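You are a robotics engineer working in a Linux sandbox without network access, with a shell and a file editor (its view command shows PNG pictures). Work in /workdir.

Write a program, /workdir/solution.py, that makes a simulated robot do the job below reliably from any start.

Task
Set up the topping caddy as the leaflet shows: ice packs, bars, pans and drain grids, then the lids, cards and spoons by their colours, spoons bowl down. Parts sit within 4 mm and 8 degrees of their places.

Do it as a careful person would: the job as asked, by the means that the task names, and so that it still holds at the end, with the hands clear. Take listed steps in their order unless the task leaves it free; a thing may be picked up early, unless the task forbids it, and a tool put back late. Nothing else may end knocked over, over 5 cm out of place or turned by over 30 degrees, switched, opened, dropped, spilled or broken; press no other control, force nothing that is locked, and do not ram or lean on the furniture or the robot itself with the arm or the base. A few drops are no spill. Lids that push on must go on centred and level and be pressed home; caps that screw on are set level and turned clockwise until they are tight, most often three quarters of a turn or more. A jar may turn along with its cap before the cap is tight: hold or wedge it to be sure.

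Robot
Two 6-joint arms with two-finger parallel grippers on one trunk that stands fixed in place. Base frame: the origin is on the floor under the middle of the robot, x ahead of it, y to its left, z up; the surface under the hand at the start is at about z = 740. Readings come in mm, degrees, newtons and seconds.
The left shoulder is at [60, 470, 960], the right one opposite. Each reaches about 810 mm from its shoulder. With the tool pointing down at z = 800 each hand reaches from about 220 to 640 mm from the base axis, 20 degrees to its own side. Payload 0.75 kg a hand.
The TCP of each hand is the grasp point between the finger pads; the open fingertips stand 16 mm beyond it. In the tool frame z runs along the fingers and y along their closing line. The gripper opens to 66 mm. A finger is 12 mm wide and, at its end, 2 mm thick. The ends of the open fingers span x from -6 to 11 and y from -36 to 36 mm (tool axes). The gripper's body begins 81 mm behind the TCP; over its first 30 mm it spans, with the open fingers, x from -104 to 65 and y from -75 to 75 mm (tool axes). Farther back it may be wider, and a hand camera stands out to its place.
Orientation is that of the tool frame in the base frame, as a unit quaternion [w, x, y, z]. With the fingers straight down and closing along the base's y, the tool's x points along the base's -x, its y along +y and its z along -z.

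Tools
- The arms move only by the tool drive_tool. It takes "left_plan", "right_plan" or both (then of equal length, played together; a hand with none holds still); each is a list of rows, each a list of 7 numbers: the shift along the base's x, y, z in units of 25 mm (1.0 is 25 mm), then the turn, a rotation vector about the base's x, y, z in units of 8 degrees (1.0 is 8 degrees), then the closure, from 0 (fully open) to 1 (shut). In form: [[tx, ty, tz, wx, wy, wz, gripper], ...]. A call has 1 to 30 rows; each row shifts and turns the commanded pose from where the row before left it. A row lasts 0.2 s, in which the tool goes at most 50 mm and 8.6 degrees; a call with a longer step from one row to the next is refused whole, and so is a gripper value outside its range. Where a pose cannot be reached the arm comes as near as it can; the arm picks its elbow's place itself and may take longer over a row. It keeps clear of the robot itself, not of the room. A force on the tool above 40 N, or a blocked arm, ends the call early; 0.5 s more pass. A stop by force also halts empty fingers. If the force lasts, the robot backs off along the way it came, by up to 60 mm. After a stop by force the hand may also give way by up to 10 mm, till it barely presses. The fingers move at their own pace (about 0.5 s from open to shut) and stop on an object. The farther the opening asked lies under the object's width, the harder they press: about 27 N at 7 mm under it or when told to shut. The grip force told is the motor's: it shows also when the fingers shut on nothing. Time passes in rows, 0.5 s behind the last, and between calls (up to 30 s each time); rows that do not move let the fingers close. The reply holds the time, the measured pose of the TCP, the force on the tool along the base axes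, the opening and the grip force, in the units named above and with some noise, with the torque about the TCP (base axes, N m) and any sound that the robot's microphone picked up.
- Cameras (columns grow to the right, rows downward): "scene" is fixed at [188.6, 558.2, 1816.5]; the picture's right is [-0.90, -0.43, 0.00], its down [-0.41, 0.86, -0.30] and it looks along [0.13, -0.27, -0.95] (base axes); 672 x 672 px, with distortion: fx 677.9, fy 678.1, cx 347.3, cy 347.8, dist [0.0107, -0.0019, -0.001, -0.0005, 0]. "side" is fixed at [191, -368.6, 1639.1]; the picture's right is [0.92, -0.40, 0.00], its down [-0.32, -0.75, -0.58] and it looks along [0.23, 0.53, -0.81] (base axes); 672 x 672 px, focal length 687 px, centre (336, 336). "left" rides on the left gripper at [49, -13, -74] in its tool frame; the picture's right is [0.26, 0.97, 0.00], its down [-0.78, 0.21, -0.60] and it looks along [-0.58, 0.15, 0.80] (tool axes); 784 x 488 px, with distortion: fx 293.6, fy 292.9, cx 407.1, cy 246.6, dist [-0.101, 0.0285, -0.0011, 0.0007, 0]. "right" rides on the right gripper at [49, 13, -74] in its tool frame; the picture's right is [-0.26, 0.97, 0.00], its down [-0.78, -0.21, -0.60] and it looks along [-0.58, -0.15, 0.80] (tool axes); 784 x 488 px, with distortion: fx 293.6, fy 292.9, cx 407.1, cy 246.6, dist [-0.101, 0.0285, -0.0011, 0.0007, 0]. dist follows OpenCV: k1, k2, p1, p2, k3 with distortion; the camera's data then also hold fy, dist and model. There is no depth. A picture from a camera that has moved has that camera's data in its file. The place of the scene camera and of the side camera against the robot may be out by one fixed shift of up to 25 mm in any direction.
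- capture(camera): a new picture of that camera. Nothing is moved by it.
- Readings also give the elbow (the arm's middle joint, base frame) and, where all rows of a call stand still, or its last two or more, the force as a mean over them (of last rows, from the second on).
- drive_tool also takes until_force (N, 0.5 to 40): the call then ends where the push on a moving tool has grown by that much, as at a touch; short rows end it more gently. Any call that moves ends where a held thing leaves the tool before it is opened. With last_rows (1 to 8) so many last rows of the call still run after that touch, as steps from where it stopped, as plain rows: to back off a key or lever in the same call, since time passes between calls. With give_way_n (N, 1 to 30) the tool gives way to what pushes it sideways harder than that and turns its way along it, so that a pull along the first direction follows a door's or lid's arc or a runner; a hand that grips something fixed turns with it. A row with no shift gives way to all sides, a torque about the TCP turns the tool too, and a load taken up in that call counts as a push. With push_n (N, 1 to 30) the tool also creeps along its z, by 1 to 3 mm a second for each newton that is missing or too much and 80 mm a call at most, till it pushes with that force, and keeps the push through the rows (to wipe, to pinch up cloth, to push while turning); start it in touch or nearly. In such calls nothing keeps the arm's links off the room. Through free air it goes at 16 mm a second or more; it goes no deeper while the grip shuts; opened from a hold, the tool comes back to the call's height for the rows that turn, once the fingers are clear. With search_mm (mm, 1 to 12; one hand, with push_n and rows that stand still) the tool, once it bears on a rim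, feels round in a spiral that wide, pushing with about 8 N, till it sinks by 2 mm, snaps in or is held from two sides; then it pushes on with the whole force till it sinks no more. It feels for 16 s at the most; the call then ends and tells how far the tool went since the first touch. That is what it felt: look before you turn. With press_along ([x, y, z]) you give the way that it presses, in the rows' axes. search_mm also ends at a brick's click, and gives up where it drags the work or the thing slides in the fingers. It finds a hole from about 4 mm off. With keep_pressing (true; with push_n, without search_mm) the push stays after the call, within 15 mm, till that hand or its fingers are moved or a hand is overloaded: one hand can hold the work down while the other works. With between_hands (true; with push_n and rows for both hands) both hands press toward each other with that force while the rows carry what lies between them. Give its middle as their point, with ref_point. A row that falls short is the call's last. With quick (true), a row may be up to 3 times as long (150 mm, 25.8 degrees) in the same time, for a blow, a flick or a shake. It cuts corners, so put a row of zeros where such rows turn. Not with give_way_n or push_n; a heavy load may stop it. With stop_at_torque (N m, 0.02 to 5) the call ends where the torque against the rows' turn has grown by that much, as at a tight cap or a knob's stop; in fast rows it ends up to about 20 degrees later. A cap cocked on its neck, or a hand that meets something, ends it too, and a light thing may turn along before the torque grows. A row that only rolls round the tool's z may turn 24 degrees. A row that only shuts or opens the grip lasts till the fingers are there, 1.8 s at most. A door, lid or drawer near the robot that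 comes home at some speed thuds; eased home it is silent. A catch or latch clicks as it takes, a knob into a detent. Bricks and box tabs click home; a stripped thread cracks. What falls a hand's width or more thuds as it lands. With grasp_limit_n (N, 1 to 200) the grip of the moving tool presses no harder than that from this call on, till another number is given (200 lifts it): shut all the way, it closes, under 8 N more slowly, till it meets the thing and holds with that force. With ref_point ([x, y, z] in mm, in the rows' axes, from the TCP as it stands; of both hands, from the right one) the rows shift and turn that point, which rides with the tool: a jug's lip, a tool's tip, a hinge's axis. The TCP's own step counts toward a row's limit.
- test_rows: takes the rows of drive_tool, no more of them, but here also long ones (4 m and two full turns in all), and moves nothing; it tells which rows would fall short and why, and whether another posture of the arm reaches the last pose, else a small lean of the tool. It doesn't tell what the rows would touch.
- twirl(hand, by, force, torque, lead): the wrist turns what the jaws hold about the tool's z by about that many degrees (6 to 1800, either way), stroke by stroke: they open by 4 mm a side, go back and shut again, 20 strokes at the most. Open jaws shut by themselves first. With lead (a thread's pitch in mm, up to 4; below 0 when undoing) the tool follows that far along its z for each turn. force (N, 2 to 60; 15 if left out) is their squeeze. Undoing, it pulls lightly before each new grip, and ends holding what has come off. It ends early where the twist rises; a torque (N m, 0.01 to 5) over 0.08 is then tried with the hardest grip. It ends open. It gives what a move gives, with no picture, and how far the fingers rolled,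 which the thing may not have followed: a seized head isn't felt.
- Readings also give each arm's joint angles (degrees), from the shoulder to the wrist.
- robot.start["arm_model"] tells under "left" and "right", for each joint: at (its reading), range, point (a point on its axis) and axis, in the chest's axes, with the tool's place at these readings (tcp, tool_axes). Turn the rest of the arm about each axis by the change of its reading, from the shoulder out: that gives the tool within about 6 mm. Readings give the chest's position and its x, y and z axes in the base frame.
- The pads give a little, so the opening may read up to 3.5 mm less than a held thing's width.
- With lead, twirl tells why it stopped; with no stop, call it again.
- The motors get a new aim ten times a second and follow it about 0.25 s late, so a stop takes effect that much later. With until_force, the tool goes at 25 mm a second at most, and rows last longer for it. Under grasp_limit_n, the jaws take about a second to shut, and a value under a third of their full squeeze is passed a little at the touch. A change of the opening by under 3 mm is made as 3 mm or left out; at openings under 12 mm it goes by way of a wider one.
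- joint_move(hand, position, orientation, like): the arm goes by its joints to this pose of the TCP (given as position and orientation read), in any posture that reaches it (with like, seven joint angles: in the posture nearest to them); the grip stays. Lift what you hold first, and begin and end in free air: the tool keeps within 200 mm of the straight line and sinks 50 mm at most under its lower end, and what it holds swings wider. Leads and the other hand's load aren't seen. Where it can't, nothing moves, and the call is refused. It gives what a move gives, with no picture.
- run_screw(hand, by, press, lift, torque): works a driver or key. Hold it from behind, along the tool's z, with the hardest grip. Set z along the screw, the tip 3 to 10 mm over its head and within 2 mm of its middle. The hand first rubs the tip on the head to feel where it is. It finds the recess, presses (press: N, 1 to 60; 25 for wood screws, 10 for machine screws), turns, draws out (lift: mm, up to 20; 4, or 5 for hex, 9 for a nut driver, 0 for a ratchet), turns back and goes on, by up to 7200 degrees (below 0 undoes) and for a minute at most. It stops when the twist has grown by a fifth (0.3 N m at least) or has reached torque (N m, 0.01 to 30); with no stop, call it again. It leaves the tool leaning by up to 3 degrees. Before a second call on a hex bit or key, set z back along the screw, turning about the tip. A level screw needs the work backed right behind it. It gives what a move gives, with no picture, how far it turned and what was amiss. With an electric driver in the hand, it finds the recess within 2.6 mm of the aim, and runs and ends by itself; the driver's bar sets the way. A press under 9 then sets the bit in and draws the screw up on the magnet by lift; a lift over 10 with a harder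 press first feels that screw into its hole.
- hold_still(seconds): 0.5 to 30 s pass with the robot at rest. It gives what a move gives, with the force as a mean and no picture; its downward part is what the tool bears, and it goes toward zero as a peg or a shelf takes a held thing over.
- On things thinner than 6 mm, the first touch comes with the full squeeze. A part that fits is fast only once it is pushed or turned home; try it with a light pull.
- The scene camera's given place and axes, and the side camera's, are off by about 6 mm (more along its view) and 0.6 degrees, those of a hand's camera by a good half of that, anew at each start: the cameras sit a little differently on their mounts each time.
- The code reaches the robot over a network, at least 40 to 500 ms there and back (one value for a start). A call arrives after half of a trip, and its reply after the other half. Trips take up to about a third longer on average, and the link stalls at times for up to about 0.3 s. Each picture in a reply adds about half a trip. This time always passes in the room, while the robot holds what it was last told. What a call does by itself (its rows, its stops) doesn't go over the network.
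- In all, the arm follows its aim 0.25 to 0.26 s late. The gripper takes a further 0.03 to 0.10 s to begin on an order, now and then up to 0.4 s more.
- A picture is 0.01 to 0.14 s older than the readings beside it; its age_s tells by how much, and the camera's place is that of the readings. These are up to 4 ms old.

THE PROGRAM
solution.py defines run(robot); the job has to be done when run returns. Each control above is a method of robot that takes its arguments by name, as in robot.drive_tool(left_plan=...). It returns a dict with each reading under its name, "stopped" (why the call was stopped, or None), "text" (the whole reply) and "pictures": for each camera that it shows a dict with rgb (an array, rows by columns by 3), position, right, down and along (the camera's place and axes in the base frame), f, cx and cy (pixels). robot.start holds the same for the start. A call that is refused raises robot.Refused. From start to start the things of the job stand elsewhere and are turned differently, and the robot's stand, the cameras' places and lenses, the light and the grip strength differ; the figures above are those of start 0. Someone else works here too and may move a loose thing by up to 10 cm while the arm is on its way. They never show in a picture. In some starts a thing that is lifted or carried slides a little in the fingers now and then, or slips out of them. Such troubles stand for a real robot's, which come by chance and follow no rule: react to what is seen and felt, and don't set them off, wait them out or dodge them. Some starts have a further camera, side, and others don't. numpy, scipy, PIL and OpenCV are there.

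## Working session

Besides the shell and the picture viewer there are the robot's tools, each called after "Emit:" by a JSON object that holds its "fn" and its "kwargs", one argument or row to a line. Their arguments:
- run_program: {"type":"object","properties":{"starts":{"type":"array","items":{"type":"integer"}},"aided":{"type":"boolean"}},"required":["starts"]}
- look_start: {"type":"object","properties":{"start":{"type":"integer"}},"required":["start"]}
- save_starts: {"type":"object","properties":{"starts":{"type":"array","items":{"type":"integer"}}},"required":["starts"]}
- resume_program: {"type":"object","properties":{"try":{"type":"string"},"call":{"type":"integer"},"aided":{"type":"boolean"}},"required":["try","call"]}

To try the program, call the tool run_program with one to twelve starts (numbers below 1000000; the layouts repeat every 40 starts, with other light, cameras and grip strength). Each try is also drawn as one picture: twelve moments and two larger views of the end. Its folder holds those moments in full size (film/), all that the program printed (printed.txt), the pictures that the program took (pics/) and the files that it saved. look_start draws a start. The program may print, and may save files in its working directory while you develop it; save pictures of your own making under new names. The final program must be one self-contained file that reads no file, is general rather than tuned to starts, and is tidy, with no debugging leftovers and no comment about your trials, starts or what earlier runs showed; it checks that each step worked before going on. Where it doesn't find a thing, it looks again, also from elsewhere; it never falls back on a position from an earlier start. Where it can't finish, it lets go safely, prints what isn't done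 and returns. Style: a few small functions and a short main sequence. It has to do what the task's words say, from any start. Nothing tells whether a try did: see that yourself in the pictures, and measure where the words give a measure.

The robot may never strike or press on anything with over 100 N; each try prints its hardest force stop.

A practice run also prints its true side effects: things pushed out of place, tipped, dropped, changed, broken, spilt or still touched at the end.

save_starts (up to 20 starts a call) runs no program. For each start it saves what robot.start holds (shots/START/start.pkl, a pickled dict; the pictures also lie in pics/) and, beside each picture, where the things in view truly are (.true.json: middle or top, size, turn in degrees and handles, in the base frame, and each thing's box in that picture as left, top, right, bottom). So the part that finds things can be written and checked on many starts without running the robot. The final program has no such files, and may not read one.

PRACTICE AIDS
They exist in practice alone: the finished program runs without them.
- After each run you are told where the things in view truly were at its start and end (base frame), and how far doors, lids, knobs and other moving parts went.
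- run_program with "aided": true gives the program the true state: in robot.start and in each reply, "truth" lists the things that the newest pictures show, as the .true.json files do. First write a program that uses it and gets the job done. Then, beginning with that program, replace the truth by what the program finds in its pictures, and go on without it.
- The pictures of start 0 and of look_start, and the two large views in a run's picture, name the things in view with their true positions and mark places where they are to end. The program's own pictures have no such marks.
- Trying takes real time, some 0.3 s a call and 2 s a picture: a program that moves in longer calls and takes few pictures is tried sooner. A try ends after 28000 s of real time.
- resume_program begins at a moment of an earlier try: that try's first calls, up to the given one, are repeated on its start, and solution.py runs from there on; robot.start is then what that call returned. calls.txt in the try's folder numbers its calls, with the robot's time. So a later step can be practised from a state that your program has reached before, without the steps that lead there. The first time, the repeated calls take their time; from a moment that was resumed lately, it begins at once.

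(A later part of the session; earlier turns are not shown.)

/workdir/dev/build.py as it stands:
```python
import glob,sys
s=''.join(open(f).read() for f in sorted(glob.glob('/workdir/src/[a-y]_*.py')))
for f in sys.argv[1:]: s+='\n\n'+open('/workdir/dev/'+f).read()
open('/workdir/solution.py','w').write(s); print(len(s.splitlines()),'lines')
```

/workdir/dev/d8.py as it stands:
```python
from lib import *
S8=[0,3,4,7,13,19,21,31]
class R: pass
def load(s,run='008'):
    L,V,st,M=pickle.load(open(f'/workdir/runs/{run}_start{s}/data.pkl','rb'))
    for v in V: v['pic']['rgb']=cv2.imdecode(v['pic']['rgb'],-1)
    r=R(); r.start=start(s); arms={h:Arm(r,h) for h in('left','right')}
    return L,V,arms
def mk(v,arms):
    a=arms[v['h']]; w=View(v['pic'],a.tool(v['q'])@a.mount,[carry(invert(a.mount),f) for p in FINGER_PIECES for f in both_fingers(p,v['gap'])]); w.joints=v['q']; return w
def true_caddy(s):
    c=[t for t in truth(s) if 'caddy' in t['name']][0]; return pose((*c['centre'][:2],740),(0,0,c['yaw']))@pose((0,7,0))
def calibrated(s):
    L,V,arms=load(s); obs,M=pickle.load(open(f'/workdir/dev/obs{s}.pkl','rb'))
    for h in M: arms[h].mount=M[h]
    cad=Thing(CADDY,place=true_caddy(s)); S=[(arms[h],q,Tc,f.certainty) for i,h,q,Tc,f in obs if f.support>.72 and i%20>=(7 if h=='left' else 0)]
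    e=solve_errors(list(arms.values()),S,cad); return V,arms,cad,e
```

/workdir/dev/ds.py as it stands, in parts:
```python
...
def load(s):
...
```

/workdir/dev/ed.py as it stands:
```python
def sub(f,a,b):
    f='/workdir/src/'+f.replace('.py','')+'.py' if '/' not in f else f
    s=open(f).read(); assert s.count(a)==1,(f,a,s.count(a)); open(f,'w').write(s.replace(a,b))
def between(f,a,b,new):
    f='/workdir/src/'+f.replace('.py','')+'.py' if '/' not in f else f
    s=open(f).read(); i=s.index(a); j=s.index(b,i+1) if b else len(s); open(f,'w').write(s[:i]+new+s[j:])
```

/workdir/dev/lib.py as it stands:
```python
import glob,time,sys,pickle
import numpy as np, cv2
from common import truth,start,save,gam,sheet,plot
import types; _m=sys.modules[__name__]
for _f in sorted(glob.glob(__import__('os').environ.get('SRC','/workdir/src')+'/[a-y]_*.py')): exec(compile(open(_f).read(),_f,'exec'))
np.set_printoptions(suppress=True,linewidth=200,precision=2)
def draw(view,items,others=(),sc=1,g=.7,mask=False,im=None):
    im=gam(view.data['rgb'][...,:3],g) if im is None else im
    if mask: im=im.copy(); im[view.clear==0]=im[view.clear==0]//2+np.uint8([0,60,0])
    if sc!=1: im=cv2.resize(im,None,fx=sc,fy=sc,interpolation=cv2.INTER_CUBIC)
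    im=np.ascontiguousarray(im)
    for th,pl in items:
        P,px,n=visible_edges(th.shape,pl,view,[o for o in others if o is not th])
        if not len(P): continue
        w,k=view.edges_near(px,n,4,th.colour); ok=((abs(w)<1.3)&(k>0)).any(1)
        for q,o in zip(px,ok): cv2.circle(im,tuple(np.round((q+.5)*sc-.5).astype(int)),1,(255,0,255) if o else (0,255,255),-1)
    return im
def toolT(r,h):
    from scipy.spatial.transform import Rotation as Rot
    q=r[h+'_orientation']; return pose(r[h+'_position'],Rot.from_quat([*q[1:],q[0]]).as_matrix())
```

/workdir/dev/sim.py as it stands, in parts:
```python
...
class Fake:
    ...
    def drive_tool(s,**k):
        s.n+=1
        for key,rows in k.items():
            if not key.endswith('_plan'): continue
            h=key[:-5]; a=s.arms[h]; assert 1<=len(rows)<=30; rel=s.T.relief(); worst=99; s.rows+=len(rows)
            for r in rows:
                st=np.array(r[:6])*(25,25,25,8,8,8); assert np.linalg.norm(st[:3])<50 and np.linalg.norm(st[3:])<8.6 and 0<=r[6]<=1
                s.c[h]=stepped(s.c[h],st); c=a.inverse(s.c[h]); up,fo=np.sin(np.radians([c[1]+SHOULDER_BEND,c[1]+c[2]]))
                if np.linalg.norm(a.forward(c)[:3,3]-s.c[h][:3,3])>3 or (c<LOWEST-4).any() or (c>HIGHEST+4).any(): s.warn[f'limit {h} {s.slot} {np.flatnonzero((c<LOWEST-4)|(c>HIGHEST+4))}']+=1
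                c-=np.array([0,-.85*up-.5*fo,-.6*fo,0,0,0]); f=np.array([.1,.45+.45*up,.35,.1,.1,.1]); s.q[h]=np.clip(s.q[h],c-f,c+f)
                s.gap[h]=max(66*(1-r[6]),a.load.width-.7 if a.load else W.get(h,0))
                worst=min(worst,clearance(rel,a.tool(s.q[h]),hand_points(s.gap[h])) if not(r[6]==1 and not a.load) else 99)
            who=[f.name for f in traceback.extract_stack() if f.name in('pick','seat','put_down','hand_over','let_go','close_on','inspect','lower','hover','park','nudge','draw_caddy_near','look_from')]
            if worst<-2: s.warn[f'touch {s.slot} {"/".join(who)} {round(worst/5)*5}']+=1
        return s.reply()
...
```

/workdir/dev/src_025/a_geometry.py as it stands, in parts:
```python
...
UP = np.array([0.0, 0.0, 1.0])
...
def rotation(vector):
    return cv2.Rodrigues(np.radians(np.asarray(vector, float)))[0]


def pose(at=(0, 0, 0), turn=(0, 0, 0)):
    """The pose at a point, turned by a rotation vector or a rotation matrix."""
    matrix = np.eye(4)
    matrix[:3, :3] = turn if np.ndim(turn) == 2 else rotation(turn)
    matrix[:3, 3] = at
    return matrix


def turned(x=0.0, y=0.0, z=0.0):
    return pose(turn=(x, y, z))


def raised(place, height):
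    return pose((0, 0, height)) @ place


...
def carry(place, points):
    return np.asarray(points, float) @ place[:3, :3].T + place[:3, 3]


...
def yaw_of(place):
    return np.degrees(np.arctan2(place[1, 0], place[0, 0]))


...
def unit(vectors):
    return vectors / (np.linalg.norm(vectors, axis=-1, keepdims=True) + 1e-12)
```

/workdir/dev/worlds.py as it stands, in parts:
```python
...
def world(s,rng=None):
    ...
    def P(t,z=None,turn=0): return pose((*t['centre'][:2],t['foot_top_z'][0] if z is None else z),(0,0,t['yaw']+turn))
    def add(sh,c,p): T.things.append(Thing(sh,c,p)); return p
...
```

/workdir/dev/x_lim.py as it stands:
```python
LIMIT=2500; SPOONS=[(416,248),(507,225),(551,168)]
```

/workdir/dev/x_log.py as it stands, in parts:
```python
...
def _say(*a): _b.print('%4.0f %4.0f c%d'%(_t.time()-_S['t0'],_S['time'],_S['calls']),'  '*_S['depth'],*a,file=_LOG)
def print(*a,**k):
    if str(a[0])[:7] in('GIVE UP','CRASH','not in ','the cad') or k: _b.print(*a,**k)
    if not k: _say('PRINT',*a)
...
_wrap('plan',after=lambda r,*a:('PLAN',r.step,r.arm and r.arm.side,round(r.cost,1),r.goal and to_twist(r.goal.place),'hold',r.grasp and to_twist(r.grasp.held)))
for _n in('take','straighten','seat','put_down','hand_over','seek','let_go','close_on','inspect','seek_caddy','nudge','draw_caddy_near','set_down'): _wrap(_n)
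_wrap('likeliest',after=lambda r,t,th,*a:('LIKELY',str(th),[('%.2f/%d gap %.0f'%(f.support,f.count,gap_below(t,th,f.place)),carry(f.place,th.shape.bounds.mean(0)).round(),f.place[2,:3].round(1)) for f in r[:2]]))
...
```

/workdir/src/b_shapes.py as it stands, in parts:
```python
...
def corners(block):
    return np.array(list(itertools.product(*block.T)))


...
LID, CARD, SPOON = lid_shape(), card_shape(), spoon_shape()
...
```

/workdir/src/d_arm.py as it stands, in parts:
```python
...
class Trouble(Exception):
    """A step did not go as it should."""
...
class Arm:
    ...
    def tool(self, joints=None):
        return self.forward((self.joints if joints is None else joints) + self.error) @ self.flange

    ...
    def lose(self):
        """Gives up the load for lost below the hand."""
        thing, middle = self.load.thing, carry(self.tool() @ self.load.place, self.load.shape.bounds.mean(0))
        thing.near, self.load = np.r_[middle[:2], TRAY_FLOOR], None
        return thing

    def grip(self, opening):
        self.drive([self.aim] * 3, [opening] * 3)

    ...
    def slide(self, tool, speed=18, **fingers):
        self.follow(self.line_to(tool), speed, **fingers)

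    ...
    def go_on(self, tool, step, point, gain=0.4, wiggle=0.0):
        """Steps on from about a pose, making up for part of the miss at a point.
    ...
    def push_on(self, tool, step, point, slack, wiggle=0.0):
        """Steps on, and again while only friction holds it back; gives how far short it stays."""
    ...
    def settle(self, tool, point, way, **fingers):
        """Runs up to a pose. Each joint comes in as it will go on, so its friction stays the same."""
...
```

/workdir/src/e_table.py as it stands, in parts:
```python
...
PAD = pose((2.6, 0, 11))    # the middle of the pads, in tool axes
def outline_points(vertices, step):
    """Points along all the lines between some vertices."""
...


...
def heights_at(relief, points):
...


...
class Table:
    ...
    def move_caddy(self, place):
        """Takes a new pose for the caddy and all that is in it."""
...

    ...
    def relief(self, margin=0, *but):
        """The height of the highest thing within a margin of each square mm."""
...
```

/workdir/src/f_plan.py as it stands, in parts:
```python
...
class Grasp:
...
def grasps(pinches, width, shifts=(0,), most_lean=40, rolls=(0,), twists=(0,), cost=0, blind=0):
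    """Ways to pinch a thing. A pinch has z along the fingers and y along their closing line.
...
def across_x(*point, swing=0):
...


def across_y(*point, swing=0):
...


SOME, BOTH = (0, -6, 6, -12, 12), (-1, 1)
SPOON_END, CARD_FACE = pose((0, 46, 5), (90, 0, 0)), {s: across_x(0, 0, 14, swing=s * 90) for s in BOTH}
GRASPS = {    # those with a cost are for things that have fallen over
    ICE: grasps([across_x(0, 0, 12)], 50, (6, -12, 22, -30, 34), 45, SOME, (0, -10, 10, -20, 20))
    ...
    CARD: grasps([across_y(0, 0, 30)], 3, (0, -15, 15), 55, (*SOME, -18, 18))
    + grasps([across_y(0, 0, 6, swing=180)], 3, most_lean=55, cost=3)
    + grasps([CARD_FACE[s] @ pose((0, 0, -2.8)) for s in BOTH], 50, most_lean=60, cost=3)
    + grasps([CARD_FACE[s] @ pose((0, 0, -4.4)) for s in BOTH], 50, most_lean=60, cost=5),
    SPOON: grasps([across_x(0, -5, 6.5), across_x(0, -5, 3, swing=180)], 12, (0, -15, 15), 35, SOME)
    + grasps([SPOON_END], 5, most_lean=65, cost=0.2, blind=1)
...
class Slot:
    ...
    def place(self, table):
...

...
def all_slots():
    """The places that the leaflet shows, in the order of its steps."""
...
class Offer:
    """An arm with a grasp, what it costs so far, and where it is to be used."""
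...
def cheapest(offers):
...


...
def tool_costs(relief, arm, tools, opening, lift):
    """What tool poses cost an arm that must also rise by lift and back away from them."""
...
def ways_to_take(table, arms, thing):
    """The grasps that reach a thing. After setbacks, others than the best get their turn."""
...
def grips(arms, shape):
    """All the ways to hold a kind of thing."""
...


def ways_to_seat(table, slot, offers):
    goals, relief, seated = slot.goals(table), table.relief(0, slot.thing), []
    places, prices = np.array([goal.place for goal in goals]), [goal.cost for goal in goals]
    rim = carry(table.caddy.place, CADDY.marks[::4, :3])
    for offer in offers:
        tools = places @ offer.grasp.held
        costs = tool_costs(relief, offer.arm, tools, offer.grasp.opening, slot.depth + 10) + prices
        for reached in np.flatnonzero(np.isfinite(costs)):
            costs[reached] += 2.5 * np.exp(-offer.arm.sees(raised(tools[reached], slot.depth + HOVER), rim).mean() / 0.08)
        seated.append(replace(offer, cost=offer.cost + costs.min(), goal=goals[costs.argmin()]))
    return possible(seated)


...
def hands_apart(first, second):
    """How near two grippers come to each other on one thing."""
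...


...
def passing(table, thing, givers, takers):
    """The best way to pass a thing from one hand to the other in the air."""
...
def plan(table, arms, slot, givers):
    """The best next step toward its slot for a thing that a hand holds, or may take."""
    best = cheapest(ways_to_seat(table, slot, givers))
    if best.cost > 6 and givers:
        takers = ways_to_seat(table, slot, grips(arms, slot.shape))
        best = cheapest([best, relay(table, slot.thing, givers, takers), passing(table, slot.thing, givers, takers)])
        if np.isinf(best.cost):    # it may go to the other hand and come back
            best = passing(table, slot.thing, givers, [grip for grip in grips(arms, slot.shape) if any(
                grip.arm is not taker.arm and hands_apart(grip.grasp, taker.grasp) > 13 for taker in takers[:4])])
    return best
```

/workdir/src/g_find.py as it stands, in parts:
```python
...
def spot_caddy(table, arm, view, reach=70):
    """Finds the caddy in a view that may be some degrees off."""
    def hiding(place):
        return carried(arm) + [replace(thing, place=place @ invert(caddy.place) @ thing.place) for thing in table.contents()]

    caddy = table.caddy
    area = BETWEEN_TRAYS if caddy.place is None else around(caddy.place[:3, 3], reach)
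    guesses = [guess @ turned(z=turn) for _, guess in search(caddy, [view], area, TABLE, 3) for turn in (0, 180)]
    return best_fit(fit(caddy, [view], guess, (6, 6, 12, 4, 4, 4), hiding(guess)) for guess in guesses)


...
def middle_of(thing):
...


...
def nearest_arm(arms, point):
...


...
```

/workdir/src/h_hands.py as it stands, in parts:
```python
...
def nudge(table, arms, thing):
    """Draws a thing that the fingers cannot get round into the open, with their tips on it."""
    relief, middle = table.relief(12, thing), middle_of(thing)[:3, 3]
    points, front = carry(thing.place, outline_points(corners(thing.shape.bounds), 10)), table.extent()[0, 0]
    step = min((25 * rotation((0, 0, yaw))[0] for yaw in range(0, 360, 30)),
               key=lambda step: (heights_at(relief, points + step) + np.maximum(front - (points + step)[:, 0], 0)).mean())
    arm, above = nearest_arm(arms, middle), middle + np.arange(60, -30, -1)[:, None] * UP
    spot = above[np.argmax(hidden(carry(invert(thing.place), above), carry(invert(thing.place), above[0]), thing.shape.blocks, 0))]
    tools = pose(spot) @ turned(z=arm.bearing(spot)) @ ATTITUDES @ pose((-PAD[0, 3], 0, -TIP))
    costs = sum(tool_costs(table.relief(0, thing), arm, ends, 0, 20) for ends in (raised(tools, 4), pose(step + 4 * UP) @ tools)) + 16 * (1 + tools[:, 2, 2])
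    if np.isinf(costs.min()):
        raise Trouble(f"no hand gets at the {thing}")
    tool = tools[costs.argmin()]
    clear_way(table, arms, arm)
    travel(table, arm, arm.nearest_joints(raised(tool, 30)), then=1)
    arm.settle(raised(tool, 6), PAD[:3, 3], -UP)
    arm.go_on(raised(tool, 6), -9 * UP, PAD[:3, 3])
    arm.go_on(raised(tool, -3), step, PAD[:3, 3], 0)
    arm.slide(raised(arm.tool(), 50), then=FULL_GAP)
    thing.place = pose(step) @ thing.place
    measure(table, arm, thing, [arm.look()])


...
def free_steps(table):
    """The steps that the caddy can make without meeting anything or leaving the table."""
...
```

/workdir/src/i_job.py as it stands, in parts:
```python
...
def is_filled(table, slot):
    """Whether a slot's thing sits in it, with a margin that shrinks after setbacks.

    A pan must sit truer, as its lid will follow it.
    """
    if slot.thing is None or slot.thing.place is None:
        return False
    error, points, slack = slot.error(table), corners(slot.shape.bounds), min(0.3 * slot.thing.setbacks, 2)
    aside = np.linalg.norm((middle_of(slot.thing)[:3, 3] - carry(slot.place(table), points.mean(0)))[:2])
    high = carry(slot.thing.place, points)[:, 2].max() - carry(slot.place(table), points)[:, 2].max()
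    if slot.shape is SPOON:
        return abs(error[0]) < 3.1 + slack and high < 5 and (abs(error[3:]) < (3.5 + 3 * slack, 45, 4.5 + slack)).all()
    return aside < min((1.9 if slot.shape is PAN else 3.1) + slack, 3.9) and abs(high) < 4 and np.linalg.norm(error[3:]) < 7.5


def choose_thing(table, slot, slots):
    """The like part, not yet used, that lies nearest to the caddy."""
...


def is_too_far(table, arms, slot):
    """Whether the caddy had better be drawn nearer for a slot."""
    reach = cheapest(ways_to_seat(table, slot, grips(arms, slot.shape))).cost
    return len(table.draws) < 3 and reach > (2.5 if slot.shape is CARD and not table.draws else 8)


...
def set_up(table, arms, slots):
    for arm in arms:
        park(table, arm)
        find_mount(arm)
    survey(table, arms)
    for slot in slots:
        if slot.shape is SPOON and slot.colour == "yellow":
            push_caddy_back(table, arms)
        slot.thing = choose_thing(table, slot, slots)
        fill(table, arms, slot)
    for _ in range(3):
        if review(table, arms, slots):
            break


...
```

```bash
cd /workdir/dev; cat > /tmp/e12.py <<'E'
import sys; sys.path.insert(0,'/workdir/dev')
from ed import *
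sub('i_job','''    return len(table.draws) < 3 and reach > (2.5 if slot.shape is CARD and not table.draws else 8)
''','''    return len(table.draws) < 3 and reach >= (np.inf if slot.shape is not CARD else 8 if table.draws else 2.5)
''')
sub('i_job','''        if slot.shape is SPOON and slot.colour == "yellow":
''','''        if slot.shape is SPOON:
''')
E
python /tmp/e12.py; cd ..; python dev/build.py; cd dev; cat > fall.py <<'E'
"""fall.py kind n seed: is there a plan for a thing that has been moved and lies as it falls"""
from worlds import *
from scipy.optimize import linprog
cv2.setNumThreads(1)
kind,n,seed=sys.argv[1],int(sys.argv[2]),int(sys.argv[3]); rng=np.random.default_rng(seed)
def rest(T,th,xy,yaw,R):
    """thing turned by R, dropped at xy"""
    mid=th.shape.bounds.mean(0); P=carry(pose((0,0,0),rotation((0,0,yaw))@R),np.vstack([outline_points(corners(b),5) for b in th.shape.blocks])-mid)
    T.leaf=0; rel=np.minimum(T.relief(0,th),900); h=heights_at(rel,P+(*xy,0))
    r=linprog([0,0,1],A_ub=-np.c_[P[:,:2],np.ones(len(P))],b_ub=-(h-P[:,2]),bounds=[(-1,1),(-1,1),(0,None)]); a,b,c=r.x
    nrm=unit(np.array([-a,-b,1])); ax=np.cross(UP,nrm); t=np.degrees(np.arccos(nrm[2]))
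    return pose((*xy,c),rotation(unit(ax)*t)@rotation((0,0,yaw))@R)@pose(-mid),t
for k in range(n):
    s=int(rng.integers(40)); T,arms=world(s,rng); slots=all_slots()
    idx=rng.choice([i for i,x in enumerate(slots) if x.shape.name.split()[-1].startswith(kind)])
    for sl in slots[:idx+1]:
        sl.thing=choose_thing(T,sl,slots)
        if sl is not slots[idx]: sl.thing.place=sl.place(T)
    sl=slots[idx]; th=sl.thing
    if kind=='card' and is_too_far(T,arms,sl):
        far=sl.place(T)[:3,3]; sh=nearest_arm(arms,far).shoulder
        for _ in range(2):
            st=min(free_steps(T),key=lambda st:np.linalg.norm(far+st-sh)); T.move_caddy(pose(st)@T.caddy.place); T.draws.append(st)
            if not is_too_far(T,arms,sl): break
    home=middle_of(th)[:3,3]; y0=yaw_of(th.place)
    for _ in range(50):
        a=rng.uniform(0,6.28); xy=home[:2]+rng.uniform(10,100)*np.array([np.cos(a),np.sin(a)])
        R=rotation((rng.choice([-90,90]),0,0)) if kind=='card' else np.eye(3)
        th.place=pose((*xy,744)); p,t=rest(T,th,xy,y0+rng.normal()*25,R)
        if t<40 and carry(p,corners(th.shape.bounds))[:,2].min()<760 and xy[0]>310: break
    th.place=p; m=middle_of(th)[:3,3]; t0=time.time(); gv=ways_to_take(T,arms,th); o=plan(T,arms,sl,gv); out=[]
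    for j in range(4):
        out.append('%s %s %.1f'%(o.step,o.arm and o.arm.side[0],o.cost))
        if o.step!='hand over': break
        th.place=None; o=plan(T,arms,sl,[Offer(0,o.taker.arm,Grasp(o.taker.grasp.held,o.taker.grasp.width))])
    print('FAIL' if np.isinf(o.cost) else 'ok  ',s,th,m.round(),'d',(m-home)[:2].round(),'yaw %.0f tilt %.0f'%((yaw_of(p)-y0+180)%360-180,t),len(gv),out,'%.0fs'%(time.time()-t0),flush=True)
E
(timeout 280 python fall.py card 40 1 > o1.txt 2>&1 & timeout 280 python fall.py card 40 2 > o2.txt 2>&1; wait); cat o1.txt o2.txt | grep -c ^ok; cat o1.txt o2.txt | grep -v ^ok | cut -c1-170; cat o1.txt | grep ^ok | head -12 | cut -c1-170
```

```text
2237 lines
68
FAIL 18 green card [637. 464. 757.] d [  9. -36.] yaw 1 tilt 7 0 ['seat None inf'] 0s
FAIL 27 red card [638. 365. 752.] d [ -1. -50.] yaw 12 tilt 16 0 ['seat None inf'] 0s
FAIL 8 yellow card [695. 253. 748.] d [  6. -74.] yaw -11 tilt 13 0 ['seat None inf'] 0s
FAIL 38 green card [662. 531. 752.] d [ 27. -21.] yaw -8 tilt 24 5 ['seat None inf'] 1s
FAIL 25 green card [716. 639. 742.] d [27. 86.] yaw 27 tilt 0 5 ['seat None inf'] 1s
FAIL 4 red card [698. 473. 759.] d [9. 8.] yaw 16 tilt 15 28 ['seat None inf'] 2s
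FAIL 4 red card [642. 504. 746.] d [-47.  39.] yaw -20 tilt 0 30 ['seat None inf'] 2s
FAIL 25 yellow card [706. 366. 756.] d [ 17. -11.] yaw 17 tilt 15 6 ['seat None inf'] 2s
FAIL 3 yellow card [646. 409. 760.] d [  7. -18.] yaw 2 tilt 24 0 ['seat None inf'] 0s
FAIL 28 yellow card [619. 241. 756.] d [-20. -36.] yaw 31 tilt 10 0 ['seat None inf'] 0s
FAIL 4 red card [721. 444. 751.] d [ 32. -21.] yaw -44 tilt 17 0 ['seat None inf'] 0s
FAIL 35 yellow card [714. 445. 754.] d [25. 18.] yaw -11 tilt 17 0 ['seat None inf'] 0s
ok   18 yellow card [608. 322. 755.] d [-20.  -2.] yaw -27 tilt 18 15 ['hand over l 18.1', 'seat r 2.7'] 2s
ok   18 red card [550. 407. 746.] d [-78.  -5.] yaw 15 tilt 0 41 ['seat l 12.8'] 2s
ok   5 red card [623. 431. 755.] d [-16. -84.] yaw 4 tilt 23 26 ['seat l 13.1'] 2s
ok   18 yellow card [680. 278. 742.] d [ 52. -46.] yaw 5 tilt 0 13 ['hand over l 21.6', 'seat r 2.6'] 1s
ok   9 green card [688. 541. 742.] d [53. 41.] yaw 1 tilt 0 12 ['hand over l 17.1', 'seat r 0.5'] 1s
ok   0 red card [580. 646. 760.] d [-4. 79.] yaw 1 tilt 0 54 ['hand over l 15.4', 'hand over r 10.0', 'seat l 0.5'] 4s
ok   27 green card [624. 538. 756.] d [-15.  35.] yaw -9 tilt 9 44 ['hand over l 11.0', 'seat r 0.3'] 1s
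ok   5 red card [647. 479. 756.] d [  8. -36.] yaw 12 tilt 18 5 ['seat l 15.4'] 1s
ok   30 red card [552. 510. 746.] d [-37.  -5.] yaw 6 tilt 0 11 ['hand over l 17.2', 'seat r 2.3'] 2s
ok   8 red card [710. 437. 755.] d [21. 22.] yaw 27 tilt 17 13 ['hand over l 18.6', 'seat r 0.4'] 1s
ok   5 green card [575. 591. 746.] d [-64. -12.] yaw -14 tilt 0 37 ['seat l 14.0'] 1s
ok   1 red card [540. 453. 746.] d [-49. -12.] yaw -19 tilt 0 35 ['seat l 13.3'] 0s
```

```bash
cd /workdir/dev; cat > /tmp/e13.py <<'E'
import sys; sys.path.insert(0,'/workdir/dev')
from ed import *
sub('f_plan','''SPOON_END, CARD_FACE = pose((0, 46, 5), (90, 0, 0)), {s: across_x(0, 0, 14, swing=s * 90) for s in BOTH}
''','''SPOON_END, CARD_FACES = pose((0, 46, 5), (90, 0, 0)), [across_x(0, 0, 20, swing=s * 90) for s in BOTH]
''')
between('f_plan','''    + grasps([across_y(0, 0, 6, swing=180)], 3''','''    SPOON: grasps(''','''    + grasps([across_y(0, 0, 6, swing=180), *(across_y(s * 19, 0, 9, swing=s * 90) for s in BOTH)], 3, most_lean=55, cost=3)
    + grasps([face @ pose((0, 0, -2.8)) for face in CARD_FACES], 50, (-8, 8), 60, cost=3)
    + grasps([face @ pose((0, 0, -4.4)) for face in CARD_FACES], 50, (-8, 8), 60, cost=5)
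    + grasps([face @ pose((0, 0, -3.4), (0, 0, 90)) for face in CARD_FACES], 40, (-12, 12), 60, cost=5),
''')
sub('f_plan','''        costs = tool_costs(relief, offer.arm, tools, offer.grasp.opening, slot.depth + 10) + prices
''','''        costs = tool_costs(relief, offer.arm, tools, offer.grasp.opening, slot.depth + 10) + prices
        costs += 15 * (slot.shape is CARD and offer.grasp.width > 10)    # held by its edges, it seldom goes in
''')
E
python /tmp/e13.py; cd ..; python dev/build.py; cd dev; python - <<'E'
from lib import *
for s in(-1,1): print(across_y(s*19,0,9,swing=s*90).round(2)[:3])
E
(timeout 280 python fall.py card 40 1 > o1.txt 2>&1 & timeout 280 python fall.py card 40 2 > o2.txt 2>&1; wait); cat o1.txt o2.txt | grep -c ^ok; cat o1.txt o2.txt | grep -v ^ok | cut -c1-170; cat o1.txt | grep ^ok | head -12 | cut -c1-170
```

```text
2239 lines
[[  0.   0.   1. -19.]
 [  0.   1.   0.   0.]
 [ -1.   0.   0.   9.]]
[[-0.  0. -1. 19.]
 [ 0.  1.  0.  0.]
 [ 1.  0. -0.  9.]]
76
FAIL 38 green card [662. 531. 752.] d [ 27. -21.] yaw -8 tilt 24 34 ['seat None inf'] 3s
FAIL 25 yellow card [706. 366. 756.] d [ 17. -11.] yaw 17 tilt 15 19 ['seat None inf'] 2s
FAIL 4 red card [721. 444. 751.] d [ 32. -21.] yaw -44 tilt 17 2 ['seat None inf'] 2s
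FAIL 35 yellow card [714. 445. 754.] d [25. 18.] yaw -11 tilt 17 9 ['seat None inf'] 3s
ok   18 green card [637. 464. 757.] d [  9. -36.] yaw 1 tilt 7 50 ['hand over l 15.4', 'seat r 0.6'] 3s
ok   18 yellow card [608. 322. 755.] d [-20.  -2.] yaw -27 tilt 18 86 ['hand over l 18.0', 'seat r 2.7'] 2s
ok   18 red card [550. 407. 746.] d [-78.  -5.] yaw 15 tilt 0 116 ['hand over l 14.2', 'seat r 0.4'] 3s
ok   5 red card [623. 431. 755.] d [-16. -84.] yaw 4 tilt 23 70 ['hand over l 19.5', 'seat r 4.2'] 3s
ok   18 yellow card [680. 278. 742.] d [ 52. -46.] yaw 5 tilt 0 21 ['hand over l 22.1', 'seat r 2.6'] 2s
ok   9 green card [688. 541. 742.] d [53. 41.] yaw 1 tilt 0 22 ['hand over l 18.0', 'seat r 0.5'] 2s
ok   0 red card [580. 646. 760.] d [-4. 79.] yaw 1 tilt 0 152 ['hand over l 36.1', 'seat r 18.4'] 4s
ok   27 green card [624. 538. 756.] d [-15.  35.] yaw -9 tilt 9 128 ['hand over l 12.0', 'seat r 0.3'] 2s
ok   5 red card [647. 479. 756.] d [  8. -36.] yaw 12 tilt 18 77 ['hand over l 19.1', 'seat r 2.6'] 3s
ok   30 red card [552. 510. 746.] d [-37.  -5.] yaw 6 tilt 0 40 ['hand over l 17.1', 'seat r 2.3'] 2s
ok   27 red card [638. 365. 752.] d [ -1. -50.] yaw 12 tilt 16 27 ['hand over l 19.7', 'seat r 2.2'] 2s
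ok   8 red card [710. 437. 755.] d [21. 22.] yaw 27 tilt 17 24 ['hand over l 16.1', 'seat r 0.4'] 2s
```

```bash
cd /workdir/dev; cat > /tmp/e14.py <<'E'
import sys; sys.path.insert(0,'/workdir/dev')
from ed import *
sub('f_plan','costs += 15 * (slot.shape','costs += 25 * (slot.shape')
between('f_plan','''        if np.isinf(best.cost):    # it may go''','''    return best''','''        if best.cost > 24:    # it may go to the other hand and come back
            between = [replace(grip, cost=grip.cost + 8) for grip in grips(arms, slot.shape) if any(
                grip.arm is not taker.arm and hands_apart(grip.grasp, taker.grasp) > 13 for taker in takers[:4])]
            best = cheapest([best, passing(table, slot.thing, givers, between)])
''')
between('h_hands','''    arm.settle(raised(tool, 6), PAD[:3, 3], -UP)''','''    arm.slide(raised(arm.tool(), 50)''','''    arm.settle(raised(tool, 6), PAD[:3, 3], -UP)
    arm.push_on(raised(tool, 6), -12 * UP, PAD[:3, 3], 2)
    arm.go_on(arm.tool(), step - UP, PAD[:3, 3], 0)
''')
E
python /tmp/e14.py; cat > x_only.py <<'E'
_all=all_slots
def all_slots(): return [s for s in _all() if s.shape.name in ONLY]
E
cat > x_drop2.py <<'E'
import os as _os
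_RNG=np.random.default_rng(_os.getpid()); _DROPPED=set(); _lift=lift
def lift(table,arm):
    """experiment: lets a card fall near its holder"""
    th=arm.load.thing; _lift(table,arm)
    if th not in _DROPPED and th.shape is CARD and th.colour in _WHICH:
        _DROPPED.add(th); a=_RNG.uniform(0,6.28); step=_RNG.uniform(12,60)*np.array([np.cos(a),np.sin(a),0])
        arm.slide(pose(step)@arm.tool()@turned(x=_RNG.choice([-10,10])))
        load,arm.load=arm.load,None; arm.grip(40); arm.load=load
        _say('DROP',str(th),carry(arm.tool()@load.place,th.shape.bounds.mean(0)))
        raise Trouble(f'the {arm.lose()} was let fall')
_WHICH=['green','yellow','red']; ONLY=('card','spoon')
E
cd ..; python dev/build.py; sed -i "s/'pick','seat'/'take','lift','seat'/; s/'draw_caddy_near'/'slide_caddy'/" dev/sim.py; sed -i "s/'nudge','draw_caddy_near'/'nudge','draw_caddy_near','slide_caddy'/" dev/x_log.py; cd dev;  (timeout 280 python sim.py 20 > o1.txt 2>&1 & timeout 280 python sim.py 4 -xx_log.py -xx_strict.py > o2.txt 2>&1; wait); tail -n 5 o1.txt o2.txt | cut -c1-400
```

```text
2240 lines
==> o1.txt <==
20 40 41 37 37 20 22 21 21 39 39 18 18 18 30 20 20 35 35 35 calls 548 70s {'touch yellow card seat/lower -5': 1, 'touch yellow card seat/let_go -5': 1} {}

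==> o2.txt <==
4 40 41 37 44 20 20 20 20 39 39 18 18 18 19 20 19 35 35 35 calls 539 65s {'touch blue ice pack take/look_from -5': 2, 'touch bar nudge -5': 2, 'touch bar nudge -10': 1} {}
```

```bash
cd /workdir; python dev/build.py x_log.py x_only.py x_drop2.py x_guard.py x_lim.py
```

```text
2399 lines
```

Emit:
{"fn": "run_program", "kwargs": {
  "starts": [140,124,131,150,158,145],
  "aided": true
}}

```text
start 140: the program ran to its end; ended at 1700 s after 649 calls; force stops 0; side effects: none; picture: runs/028_start140/film.png
truly, at the start (base frame, mm): topping caddy middle [529.0, 116.0, 775.0], turned 89.0 degrees; ice pack middle [568.0, -84.0, 754.0], turned -91.0 degrees; pan bar middle [426.0, -269.0, 756.0], turned -88.0 degrees; ice pack middle [572.0, -161.0, 754.0], turned -85.0 degrees; pan bar middle [427.0, -305.0, 756.0], turned -88.0 degrees; topping pan middle [408.0, 509.0, 769.0], turned -90.0 degrees; drain grid middle [414.0, -88.0, 758.0], turned -88.0 degrees; yellow pan lid middle [549.0, 415.0, 758.0], turned -90.0 degrees; cheese card middle [639.0, 327.0, 764.0], turned -90.0 degrees; yellow topping spoon middle [593.0, -259.0, 753.0], turned 92.0 degrees; topping pan middle [408.0, 415.0, 769.0], turned -90.0 degrees; drain grid middle [416.0, -154.0, 758.0], turned -88.0 degrees; green pan lid middle [549.0, 321.0, 758.0], turned -90.0 degrees; chives card middle [639.0, 503.0, 764.0], turned -90.0 degrees; green topping spoon middle [594.0, -297.0, 753.0], turned 92.0 degrees; topping pan middle [408.0, 321.0, 769.0], turned -90.0 degrees
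truly, at the end (base frame, mm): topping caddy middle [490.0, 130.0, 775.0], turned 89.0 degrees; ice pack middle [570.0, -83.0, 754.0], turned -91.0 degrees; pan bar middle [428.0, -269.0, 756.0], turned -88.0 degrees; ice pack middle [573.0, -161.0, 754.0], turned -85.0 degrees; pan bar middle [429.0, -305.0, 756.0], turned -88.0 degrees; topping pan middle [407.0, 509.0, 769.0], turned -90.0 degrees; drain grid middle [415.0, -88.0, 758.0], turned -88.0 degrees; yellow pan lid middle [548.0, 415.0, 758.0], turned -90.0 degrees; cheese card middle [578.0, 52.0, 772.0], turned -92.0 degrees; yellow topping spoon middle [405.0, 56.0, 814.0], turned 89.0 degrees; topping pan middle [407.0, 415.0, 769.0], turned -90.0 degrees; drain grid middle [418.0, -154.0, 758.0], turned -88.0 degrees; green pan lid middle [548.0, 321.0, 758.0], turned -90.0 degrees; chives card middle [580.0, 128.0, 772.0], turned -91.0 degrees; green topping spoon middle [406.0, 131.0, 814.0], turned 88.0 degrees; topping pan middle [407.0, 321.0, 769.0], turned -90.0 degrees
the caddy is set up
calls 649 real 913 s, in robot 703 s, cpu 158 s rss 437

start 124: the program ran to its end; ended at 1816 s after 763 calls; force stops 0; side effects: none; picture: runs/028_start124/film.png
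truly, at the start (base frame, mm): topping caddy middle [516.0, 181.0, 775.0], turned 5.0 degrees; ice pack middle [623.0, -39.0, 754.0], turned -95.0 degrees; pan bar middle [467.0, -213.0, 756.0], turned -92.0 degrees; ice pack middle [620.0, -117.0, 754.0], turned -89.0 degrees; pan bar middle [455.0, -285.0, 746.0], turned -94.0 degrees; topping pan middle [458.0, 559.0, 769.0], turned -90.0 degrees; drain grid middle [468.0, -31.0, 758.0], turned -92.0 degrees; yellow pan lid middle [599.0, 465.0, 758.0], turned -90.0 degrees; cheese card middle [689.0, 377.0, 764.0], turned -90.0 degrees; yellow topping spoon middle [634.0, -215.0, 753.0], turned 88.0 degrees; topping pan middle [458.0, 465.0, 769.0], turned -90.0 degrees; drain grid middle [466.0, -97.0, 758.0], turned -92.0 degrees; green pan lid middle [599.0, 371.0, 758.0], turned -90.0 degrees; chives card middle [689.0, 553.0, 764.0], turned -90.0 degrees; green topping spoon middle [633.0, -253.0, 753.0], turned 88.0 degrees; topping pan middle [458.0, 371.0, 769.0], turned -90.0 degrees
truly, at the end (base frame, mm): topping caddy middle [508.0, 186.0, 775.0], turned 2.0 degrees; ice pack middle [623.0, -39.0, 754.0], turned -95.0 degrees; pan bar middle [467.0, -213.0, 756.0], turned -92.0 degrees; ice pack middle [620.0, -117.0, 754.0], turned -89.0 degrees; pan bar middle [455.0, -285.0, 746.0], turned -94.0 degrees; topping pan middle [489.0, 569.0, 769.0], turned -90.0 degrees; drain grid middle [468.0, -31.0, 758.0], turned -92.0 degrees; yellow pan lid middle [627.0, 474.0, 758.0], turned -90.0 degrees; cheese card middle [434.0, 95.0, 772.0], turned -178.0 degrees; yellow topping spoon middle [429.0, 267.0, 814.0], turned 2.0 degrees; topping pan middle [488.0, 475.0, 769.0], turned -90.0 degrees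; drain grid middle [466.0, -97.0, 758.0], turned -92.0 degrees; green pan lid middle [629.0, 381.0, 758.0], turned -90.0 degrees; chives card middle [509.0, 97.0, 772.0], turned 1.0 degrees; green topping spoon middle [506.0, 269.0, 814.0], turned 2.0 degrees; topping pan middle [486.0, 381.0, 769.0], turned -91.0 degrees
the caddy has been moved
the caddy is set up
calls 763 real 1023 s, in robot 751 s, cpu 205 s rss 229

start 131: the program ran to its end; ended at 1231 s after 466 calls; force stops 0; side effects: none; picture: runs/028_start131/film.png
truly, at the start (base frame, mm): topping caddy middle [465.0, 162.0, 775.0], turned -101.0 degrees; ice pack middle [527.0, -64.0, 754.0], turned -94.0 degrees; pan bar middle [373.0, -240.0, 756.0], turned -91.0 degrees; ice pack middle [525.0, -142.0, 754.0], turned -88.0 degrees; pan bar middle [372.0, -276.0, 756.0], turned -91.0 degrees; topping pan middle [358.0, 559.0, 769.0], turned -90.0 degrees; drain grid middle [372.0, -58.0, 758.0], turned -91.0 degrees; yellow pan lid middle [499.0, 465.0, 758.0], turned -90.0 degrees; cheese card middle [589.0, 377.0, 764.0], turned -90.0 degrees; yellow topping spoon middle [541.0, -240.0, 753.0], turned 89.0 degrees; topping pan middle [358.0, 465.0, 769.0], turned -90.0 degrees; drain grid middle [371.0, -124.0, 758.0], turned -91.0 degrees; green pan lid middle [499.0, 371.0, 758.0], turned -90.0 degrees; chives card middle [589.0, 553.0, 764.0], turned -90.0 degrees; green topping spoon middle [540.0, -278.0, 753.0], turned 89.0 degrees; topping pan middle [358.0, 371.0, 769.0], turned -90.0 degrees
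truly, at the end (base frame, mm): topping caddy middle [465.0, 162.0, 775.0], turned -101.0 degrees; ice pack middle [527.0, -64.0, 754.0], turned -94.0 degrees; pan bar middle [373.0, -240.0, 756.0], turned -91.0 degrees; ice pack middle [525.0, -142.0, 754.0], turned -88.0 degrees; pan bar middle [372.0, -276.0, 756.0], turned -91.0 degrees; topping pan middle [357.0, 559.0, 769.0], turned -90.0 degrees; drain grid middle [372.0, -58.0, 758.0], turned -91.0 degrees; yellow pan lid middle [498.0, 465.0, 758.0], turned -90.0 degrees; cheese card middle [392.0, 254.0, 772.0], turned -101.0 degrees; yellow topping spoon middle [561.0, 219.0, 814.0], turned -101.0 degrees; topping pan middle [358.0, 468.0, 769.0], turned -90.0 degrees; drain grid middle [371.0, -124.0, 758.0], turned -91.0 degrees; green pan lid middle [507.0, 366.0, 759.0], turned -94.0 degrees; chives card middle [377.0, 178.0, 772.0], turned 79.0 degrees; green topping spoon middle [546.0, 145.0, 814.0], turned -101.0 degrees; topping pan middle [365.0, 345.0, 775.0], turned -106.0 degrees
the caddy is set up
calls 466 real 720 s, in robot 525 s, cpu 126 s rss 216

start 150: the program ran to its end; ended at 1306 s after 470 calls; force stops 0; side effects: none; picture: runs/028_start150/film.png
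truly, at the start (base frame, mm): topping caddy middle [452.0, 229.0, 775.0], turned -90.0 degrees; ice pack middle [511.0, 0.0, 754.0], turned -91.0 degrees; pan bar middle [368.0, -186.0, 756.0], turned -88.0 degrees; ice pack middle [514.0, -78.0, 754.0], turned -85.0 degrees; pan bar middle [369.0, -222.0, 756.0], turned -88.0 degrees; topping pan middle [358.0, 609.0, 769.0], turned -90.0 degrees; drain grid middle [356.0, -4.0, 758.0], turned -88.0 degrees; yellow pan lid middle [499.0, 515.0, 758.0], turned -90.0 degrees; cheese card middle [589.0, 427.0, 764.0], turned -90.0 degrees; yellow topping spoon middle [535.0, -175.0, 753.0], turned 92.0 degrees; topping pan middle [358.0, 515.0, 769.0], turned -90.0 degrees; drain grid middle [358.0, -70.0, 758.0], turned -88.0 degrees; green pan lid middle [499.0, 421.0, 758.0], turned -90.0 degrees; chives card middle [589.0, 603.0, 764.0], turned -90.0 degrees; green topping spoon middle [536.0, -213.0, 753.0], turned 92.0 degrees; topping pan middle [358.0, 421.0, 769.0], turned -90.0 degrees
truly, at the end (base frame, mm): topping caddy middle [452.0, 229.0, 775.0], turned -90.0 degrees; ice pack middle [511.0, 0.0, 754.0], turned -91.0 degrees; pan bar middle [368.0, -186.0, 756.0], turned -88.0 degrees; ice pack middle [514.0, -78.0, 754.0], turned -85.0 degrees; pan bar middle [369.0, -222.0, 756.0], turned -88.0 degrees; topping pan middle [357.0, 609.0, 769.0], turned -90.0 degrees; drain grid middle [356.0, -4.0, 758.0], turned -88.0 degrees; yellow pan lid middle [499.0, 515.0, 758.0], turned -90.0 degrees; cheese card middle [363.0, 304.0, 772.0], turned 91.0 degrees; yellow topping spoon middle [536.0, 304.0, 814.0], turned -91.0 degrees; topping pan middle [358.0, 515.0, 769.0], turned -90.0 degrees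; drain grid middle [358.0, -70.0, 758.0], turned -88.0 degrees; green pan lid middle [499.0, 421.0, 758.0], turned -90.0 degrees; chives card middle [363.0, 229.0, 772.0], turned -89.0 degrees; green topping spoon middle [537.0, 229.0, 814.0], turned -90.0 degrees; topping pan middle [358.0, 421.0, 769.0], turned -90.0 degrees
the caddy is set up
calls 470 real 771 s, in robot 582 s, cpu 130 s rss 216

start 158: the program ran to its end; ended at 1359 s after 526 calls; force stops 1, the hardest at 40 N; side effects: none; picture: runs/028_start158/film.png
truly, at the start (base frame, mm): topping caddy middle [456.0, 154.0, 775.0], turned -161.0 degrees; ice pack middle [562.0, -58.0, 754.0], turned -94.0 degrees; pan bar middle [409.0, -236.0, 756.0], turned -91.0 degrees; ice pack middle [561.0, -136.0, 754.0], turned -88.0 degrees; pan bar middle [409.0, -272.0, 756.0], turned -91.0 degrees; topping pan middle [404.0, 556.0, 769.0], turned -89.0 degrees; drain grid middle [407.0, -54.0, 758.0], turned -91.0 degrees; yellow pan lid middle [547.0, 463.0, 758.0], turned -89.0 degrees; cheese card middle [638.0, 376.0, 764.0], turned -89.0 degrees; yellow topping spoon middle [577.0, -234.0, 753.0], turned 89.0 degrees; topping pan middle [406.0, 462.0, 769.0], turned -89.0 degrees; drain grid middle [406.0, -120.0, 758.0], turned -91.0 degrees; green pan lid middle [548.0, 369.0, 758.0], turned -89.0 degrees; chives card middle [635.0, 552.0, 764.0], turned -89.0 degrees; green topping spoon middle [576.0, -272.0, 753.0], turned 89.0 degrees; topping pan middle [407.0, 368.0, 769.0], turned -89.0 degrees
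truly, at the end (base frame, mm): topping caddy middle [455.0, 154.0, 775.0], turned -161.0 degrees; ice pack middle [562.0, -58.0, 754.0], turned -94.0 degrees; pan bar middle [409.0, -236.0, 756.0], turned -91.0 degrees; ice pack middle [561.0, -136.0, 754.0], turned -88.0 degrees; pan bar middle [409.0, -272.0, 756.0], turned -91.0 degrees; topping pan middle [403.0, 555.0, 769.0], turned -89.0 degrees; drain grid middle [407.0, -54.0, 758.0], turned -91.0 degrees; yellow pan lid middle [545.0, 463.0, 758.0], turned -89.0 degrees; cheese card middle [498.0, 262.0, 772.0], turned -162.0 degrees; yellow topping spoon middle [554.0, 100.0, 814.0], turned -161.0 degrees; topping pan middle [404.0, 461.0, 769.0], turned -89.0 degrees; drain grid middle [406.0, -120.0, 758.0], turned -91.0 degrees; green pan lid middle [547.0, 369.0, 758.0], turned -89.0 degrees; chives card middle [428.0, 239.0, 772.0], turned -161.0 degrees; green topping spoon middle [481.0, 75.0, 814.0], turned -161.0 degrees; topping pan middle [406.0, 367.0, 769.0], turned -89.0 degrees
the caddy is set up
calls 526 real 820 s, in robot 592 s, cpu 164 s rss 216

start 145: the program ran to its end; ended at 1130 s after 470 calls; force stops 0; side effects: none; picture: runs/028_start145/film.png
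truly, at the start (base frame, mm): topping caddy middle [554.0, 158.0, 775.0], turned -77.0 degrees; ice pack middle [611.0, -54.0, 754.0], turned -89.0 degrees; pan bar middle [473.0, -243.0, 756.0], turned -86.0 degrees; ice pack middle [616.0, -132.0, 754.0], turned -83.0 degrees; pan bar middle [419.0, -295.0, 757.0], turned -75.0 degrees; topping pan middle [458.0, 559.0, 769.0], turned -90.0 degrees; drain grid middle [456.0, -62.0, 758.0], turned -86.0 degrees; yellow pan lid middle [599.0, 465.0, 758.0], turned -90.0 degrees; cheese card middle [689.0, 377.0, 764.0], turned -90.0 degrees; yellow topping spoon middle [640.0, -228.0, 753.0], turned 94.0 degrees; topping pan middle [458.0, 465.0, 769.0], turned -90.0 degrees; drain grid middle [460.0, -128.0, 758.0], turned -86.0 degrees; green pan lid middle [599.0, 371.0, 758.0], turned -90.0 degrees; chives card middle [689.0, 553.0, 764.0], turned -90.0 degrees; green topping spoon middle [642.0, -266.0, 753.0], turned 94.0 degrees; topping pan middle [458.0, 371.0, 769.0], turned -90.0 degrees
truly, at the end (base frame, mm): topping caddy middle [553.0, 159.0, 775.0], turned -78.0 degrees; ice pack middle [611.0, -54.0, 754.0], turned -89.0 degrees; pan bar middle [473.0, -243.0, 756.0], turned -86.0 degrees; ice pack middle [616.0, -132.0, 754.0], turned -83.0 degrees; pan bar middle [419.0, -295.0, 757.0], turned -75.0 degrees; topping pan middle [465.0, 558.0, 769.0], turned -90.0 degrees; drain grid middle [456.0, -62.0, 758.0], turned -86.0 degrees; yellow pan lid middle [605.0, 463.0, 758.0], turned -91.0 degrees; cheese card middle [450.0, 214.0, 772.0], turned 102.0 degrees; yellow topping spoon middle [618.0, 250.0, 814.0], turned -74.0 degrees; topping pan middle [465.0, 465.0, 769.0], turned -91.0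 degrees; drain grid middle [460.0, -128.0, 758.0], turned -86.0 degrees; green pan lid middle [604.0, 369.0, 758.0], turned -91.0 degrees; chives card middle [466.0, 140.0, 772.0], turned -77.0 degrees; green topping spoon middle [637.0, 175.0, 814.0], turned -77.0 degrees; topping pan middle [463.0, 371.0, 769.0], turned -91.0 degrees
the caddy is set up
calls 470 real 638 s, in robot 471 s, cpu 109 s rss 214
```

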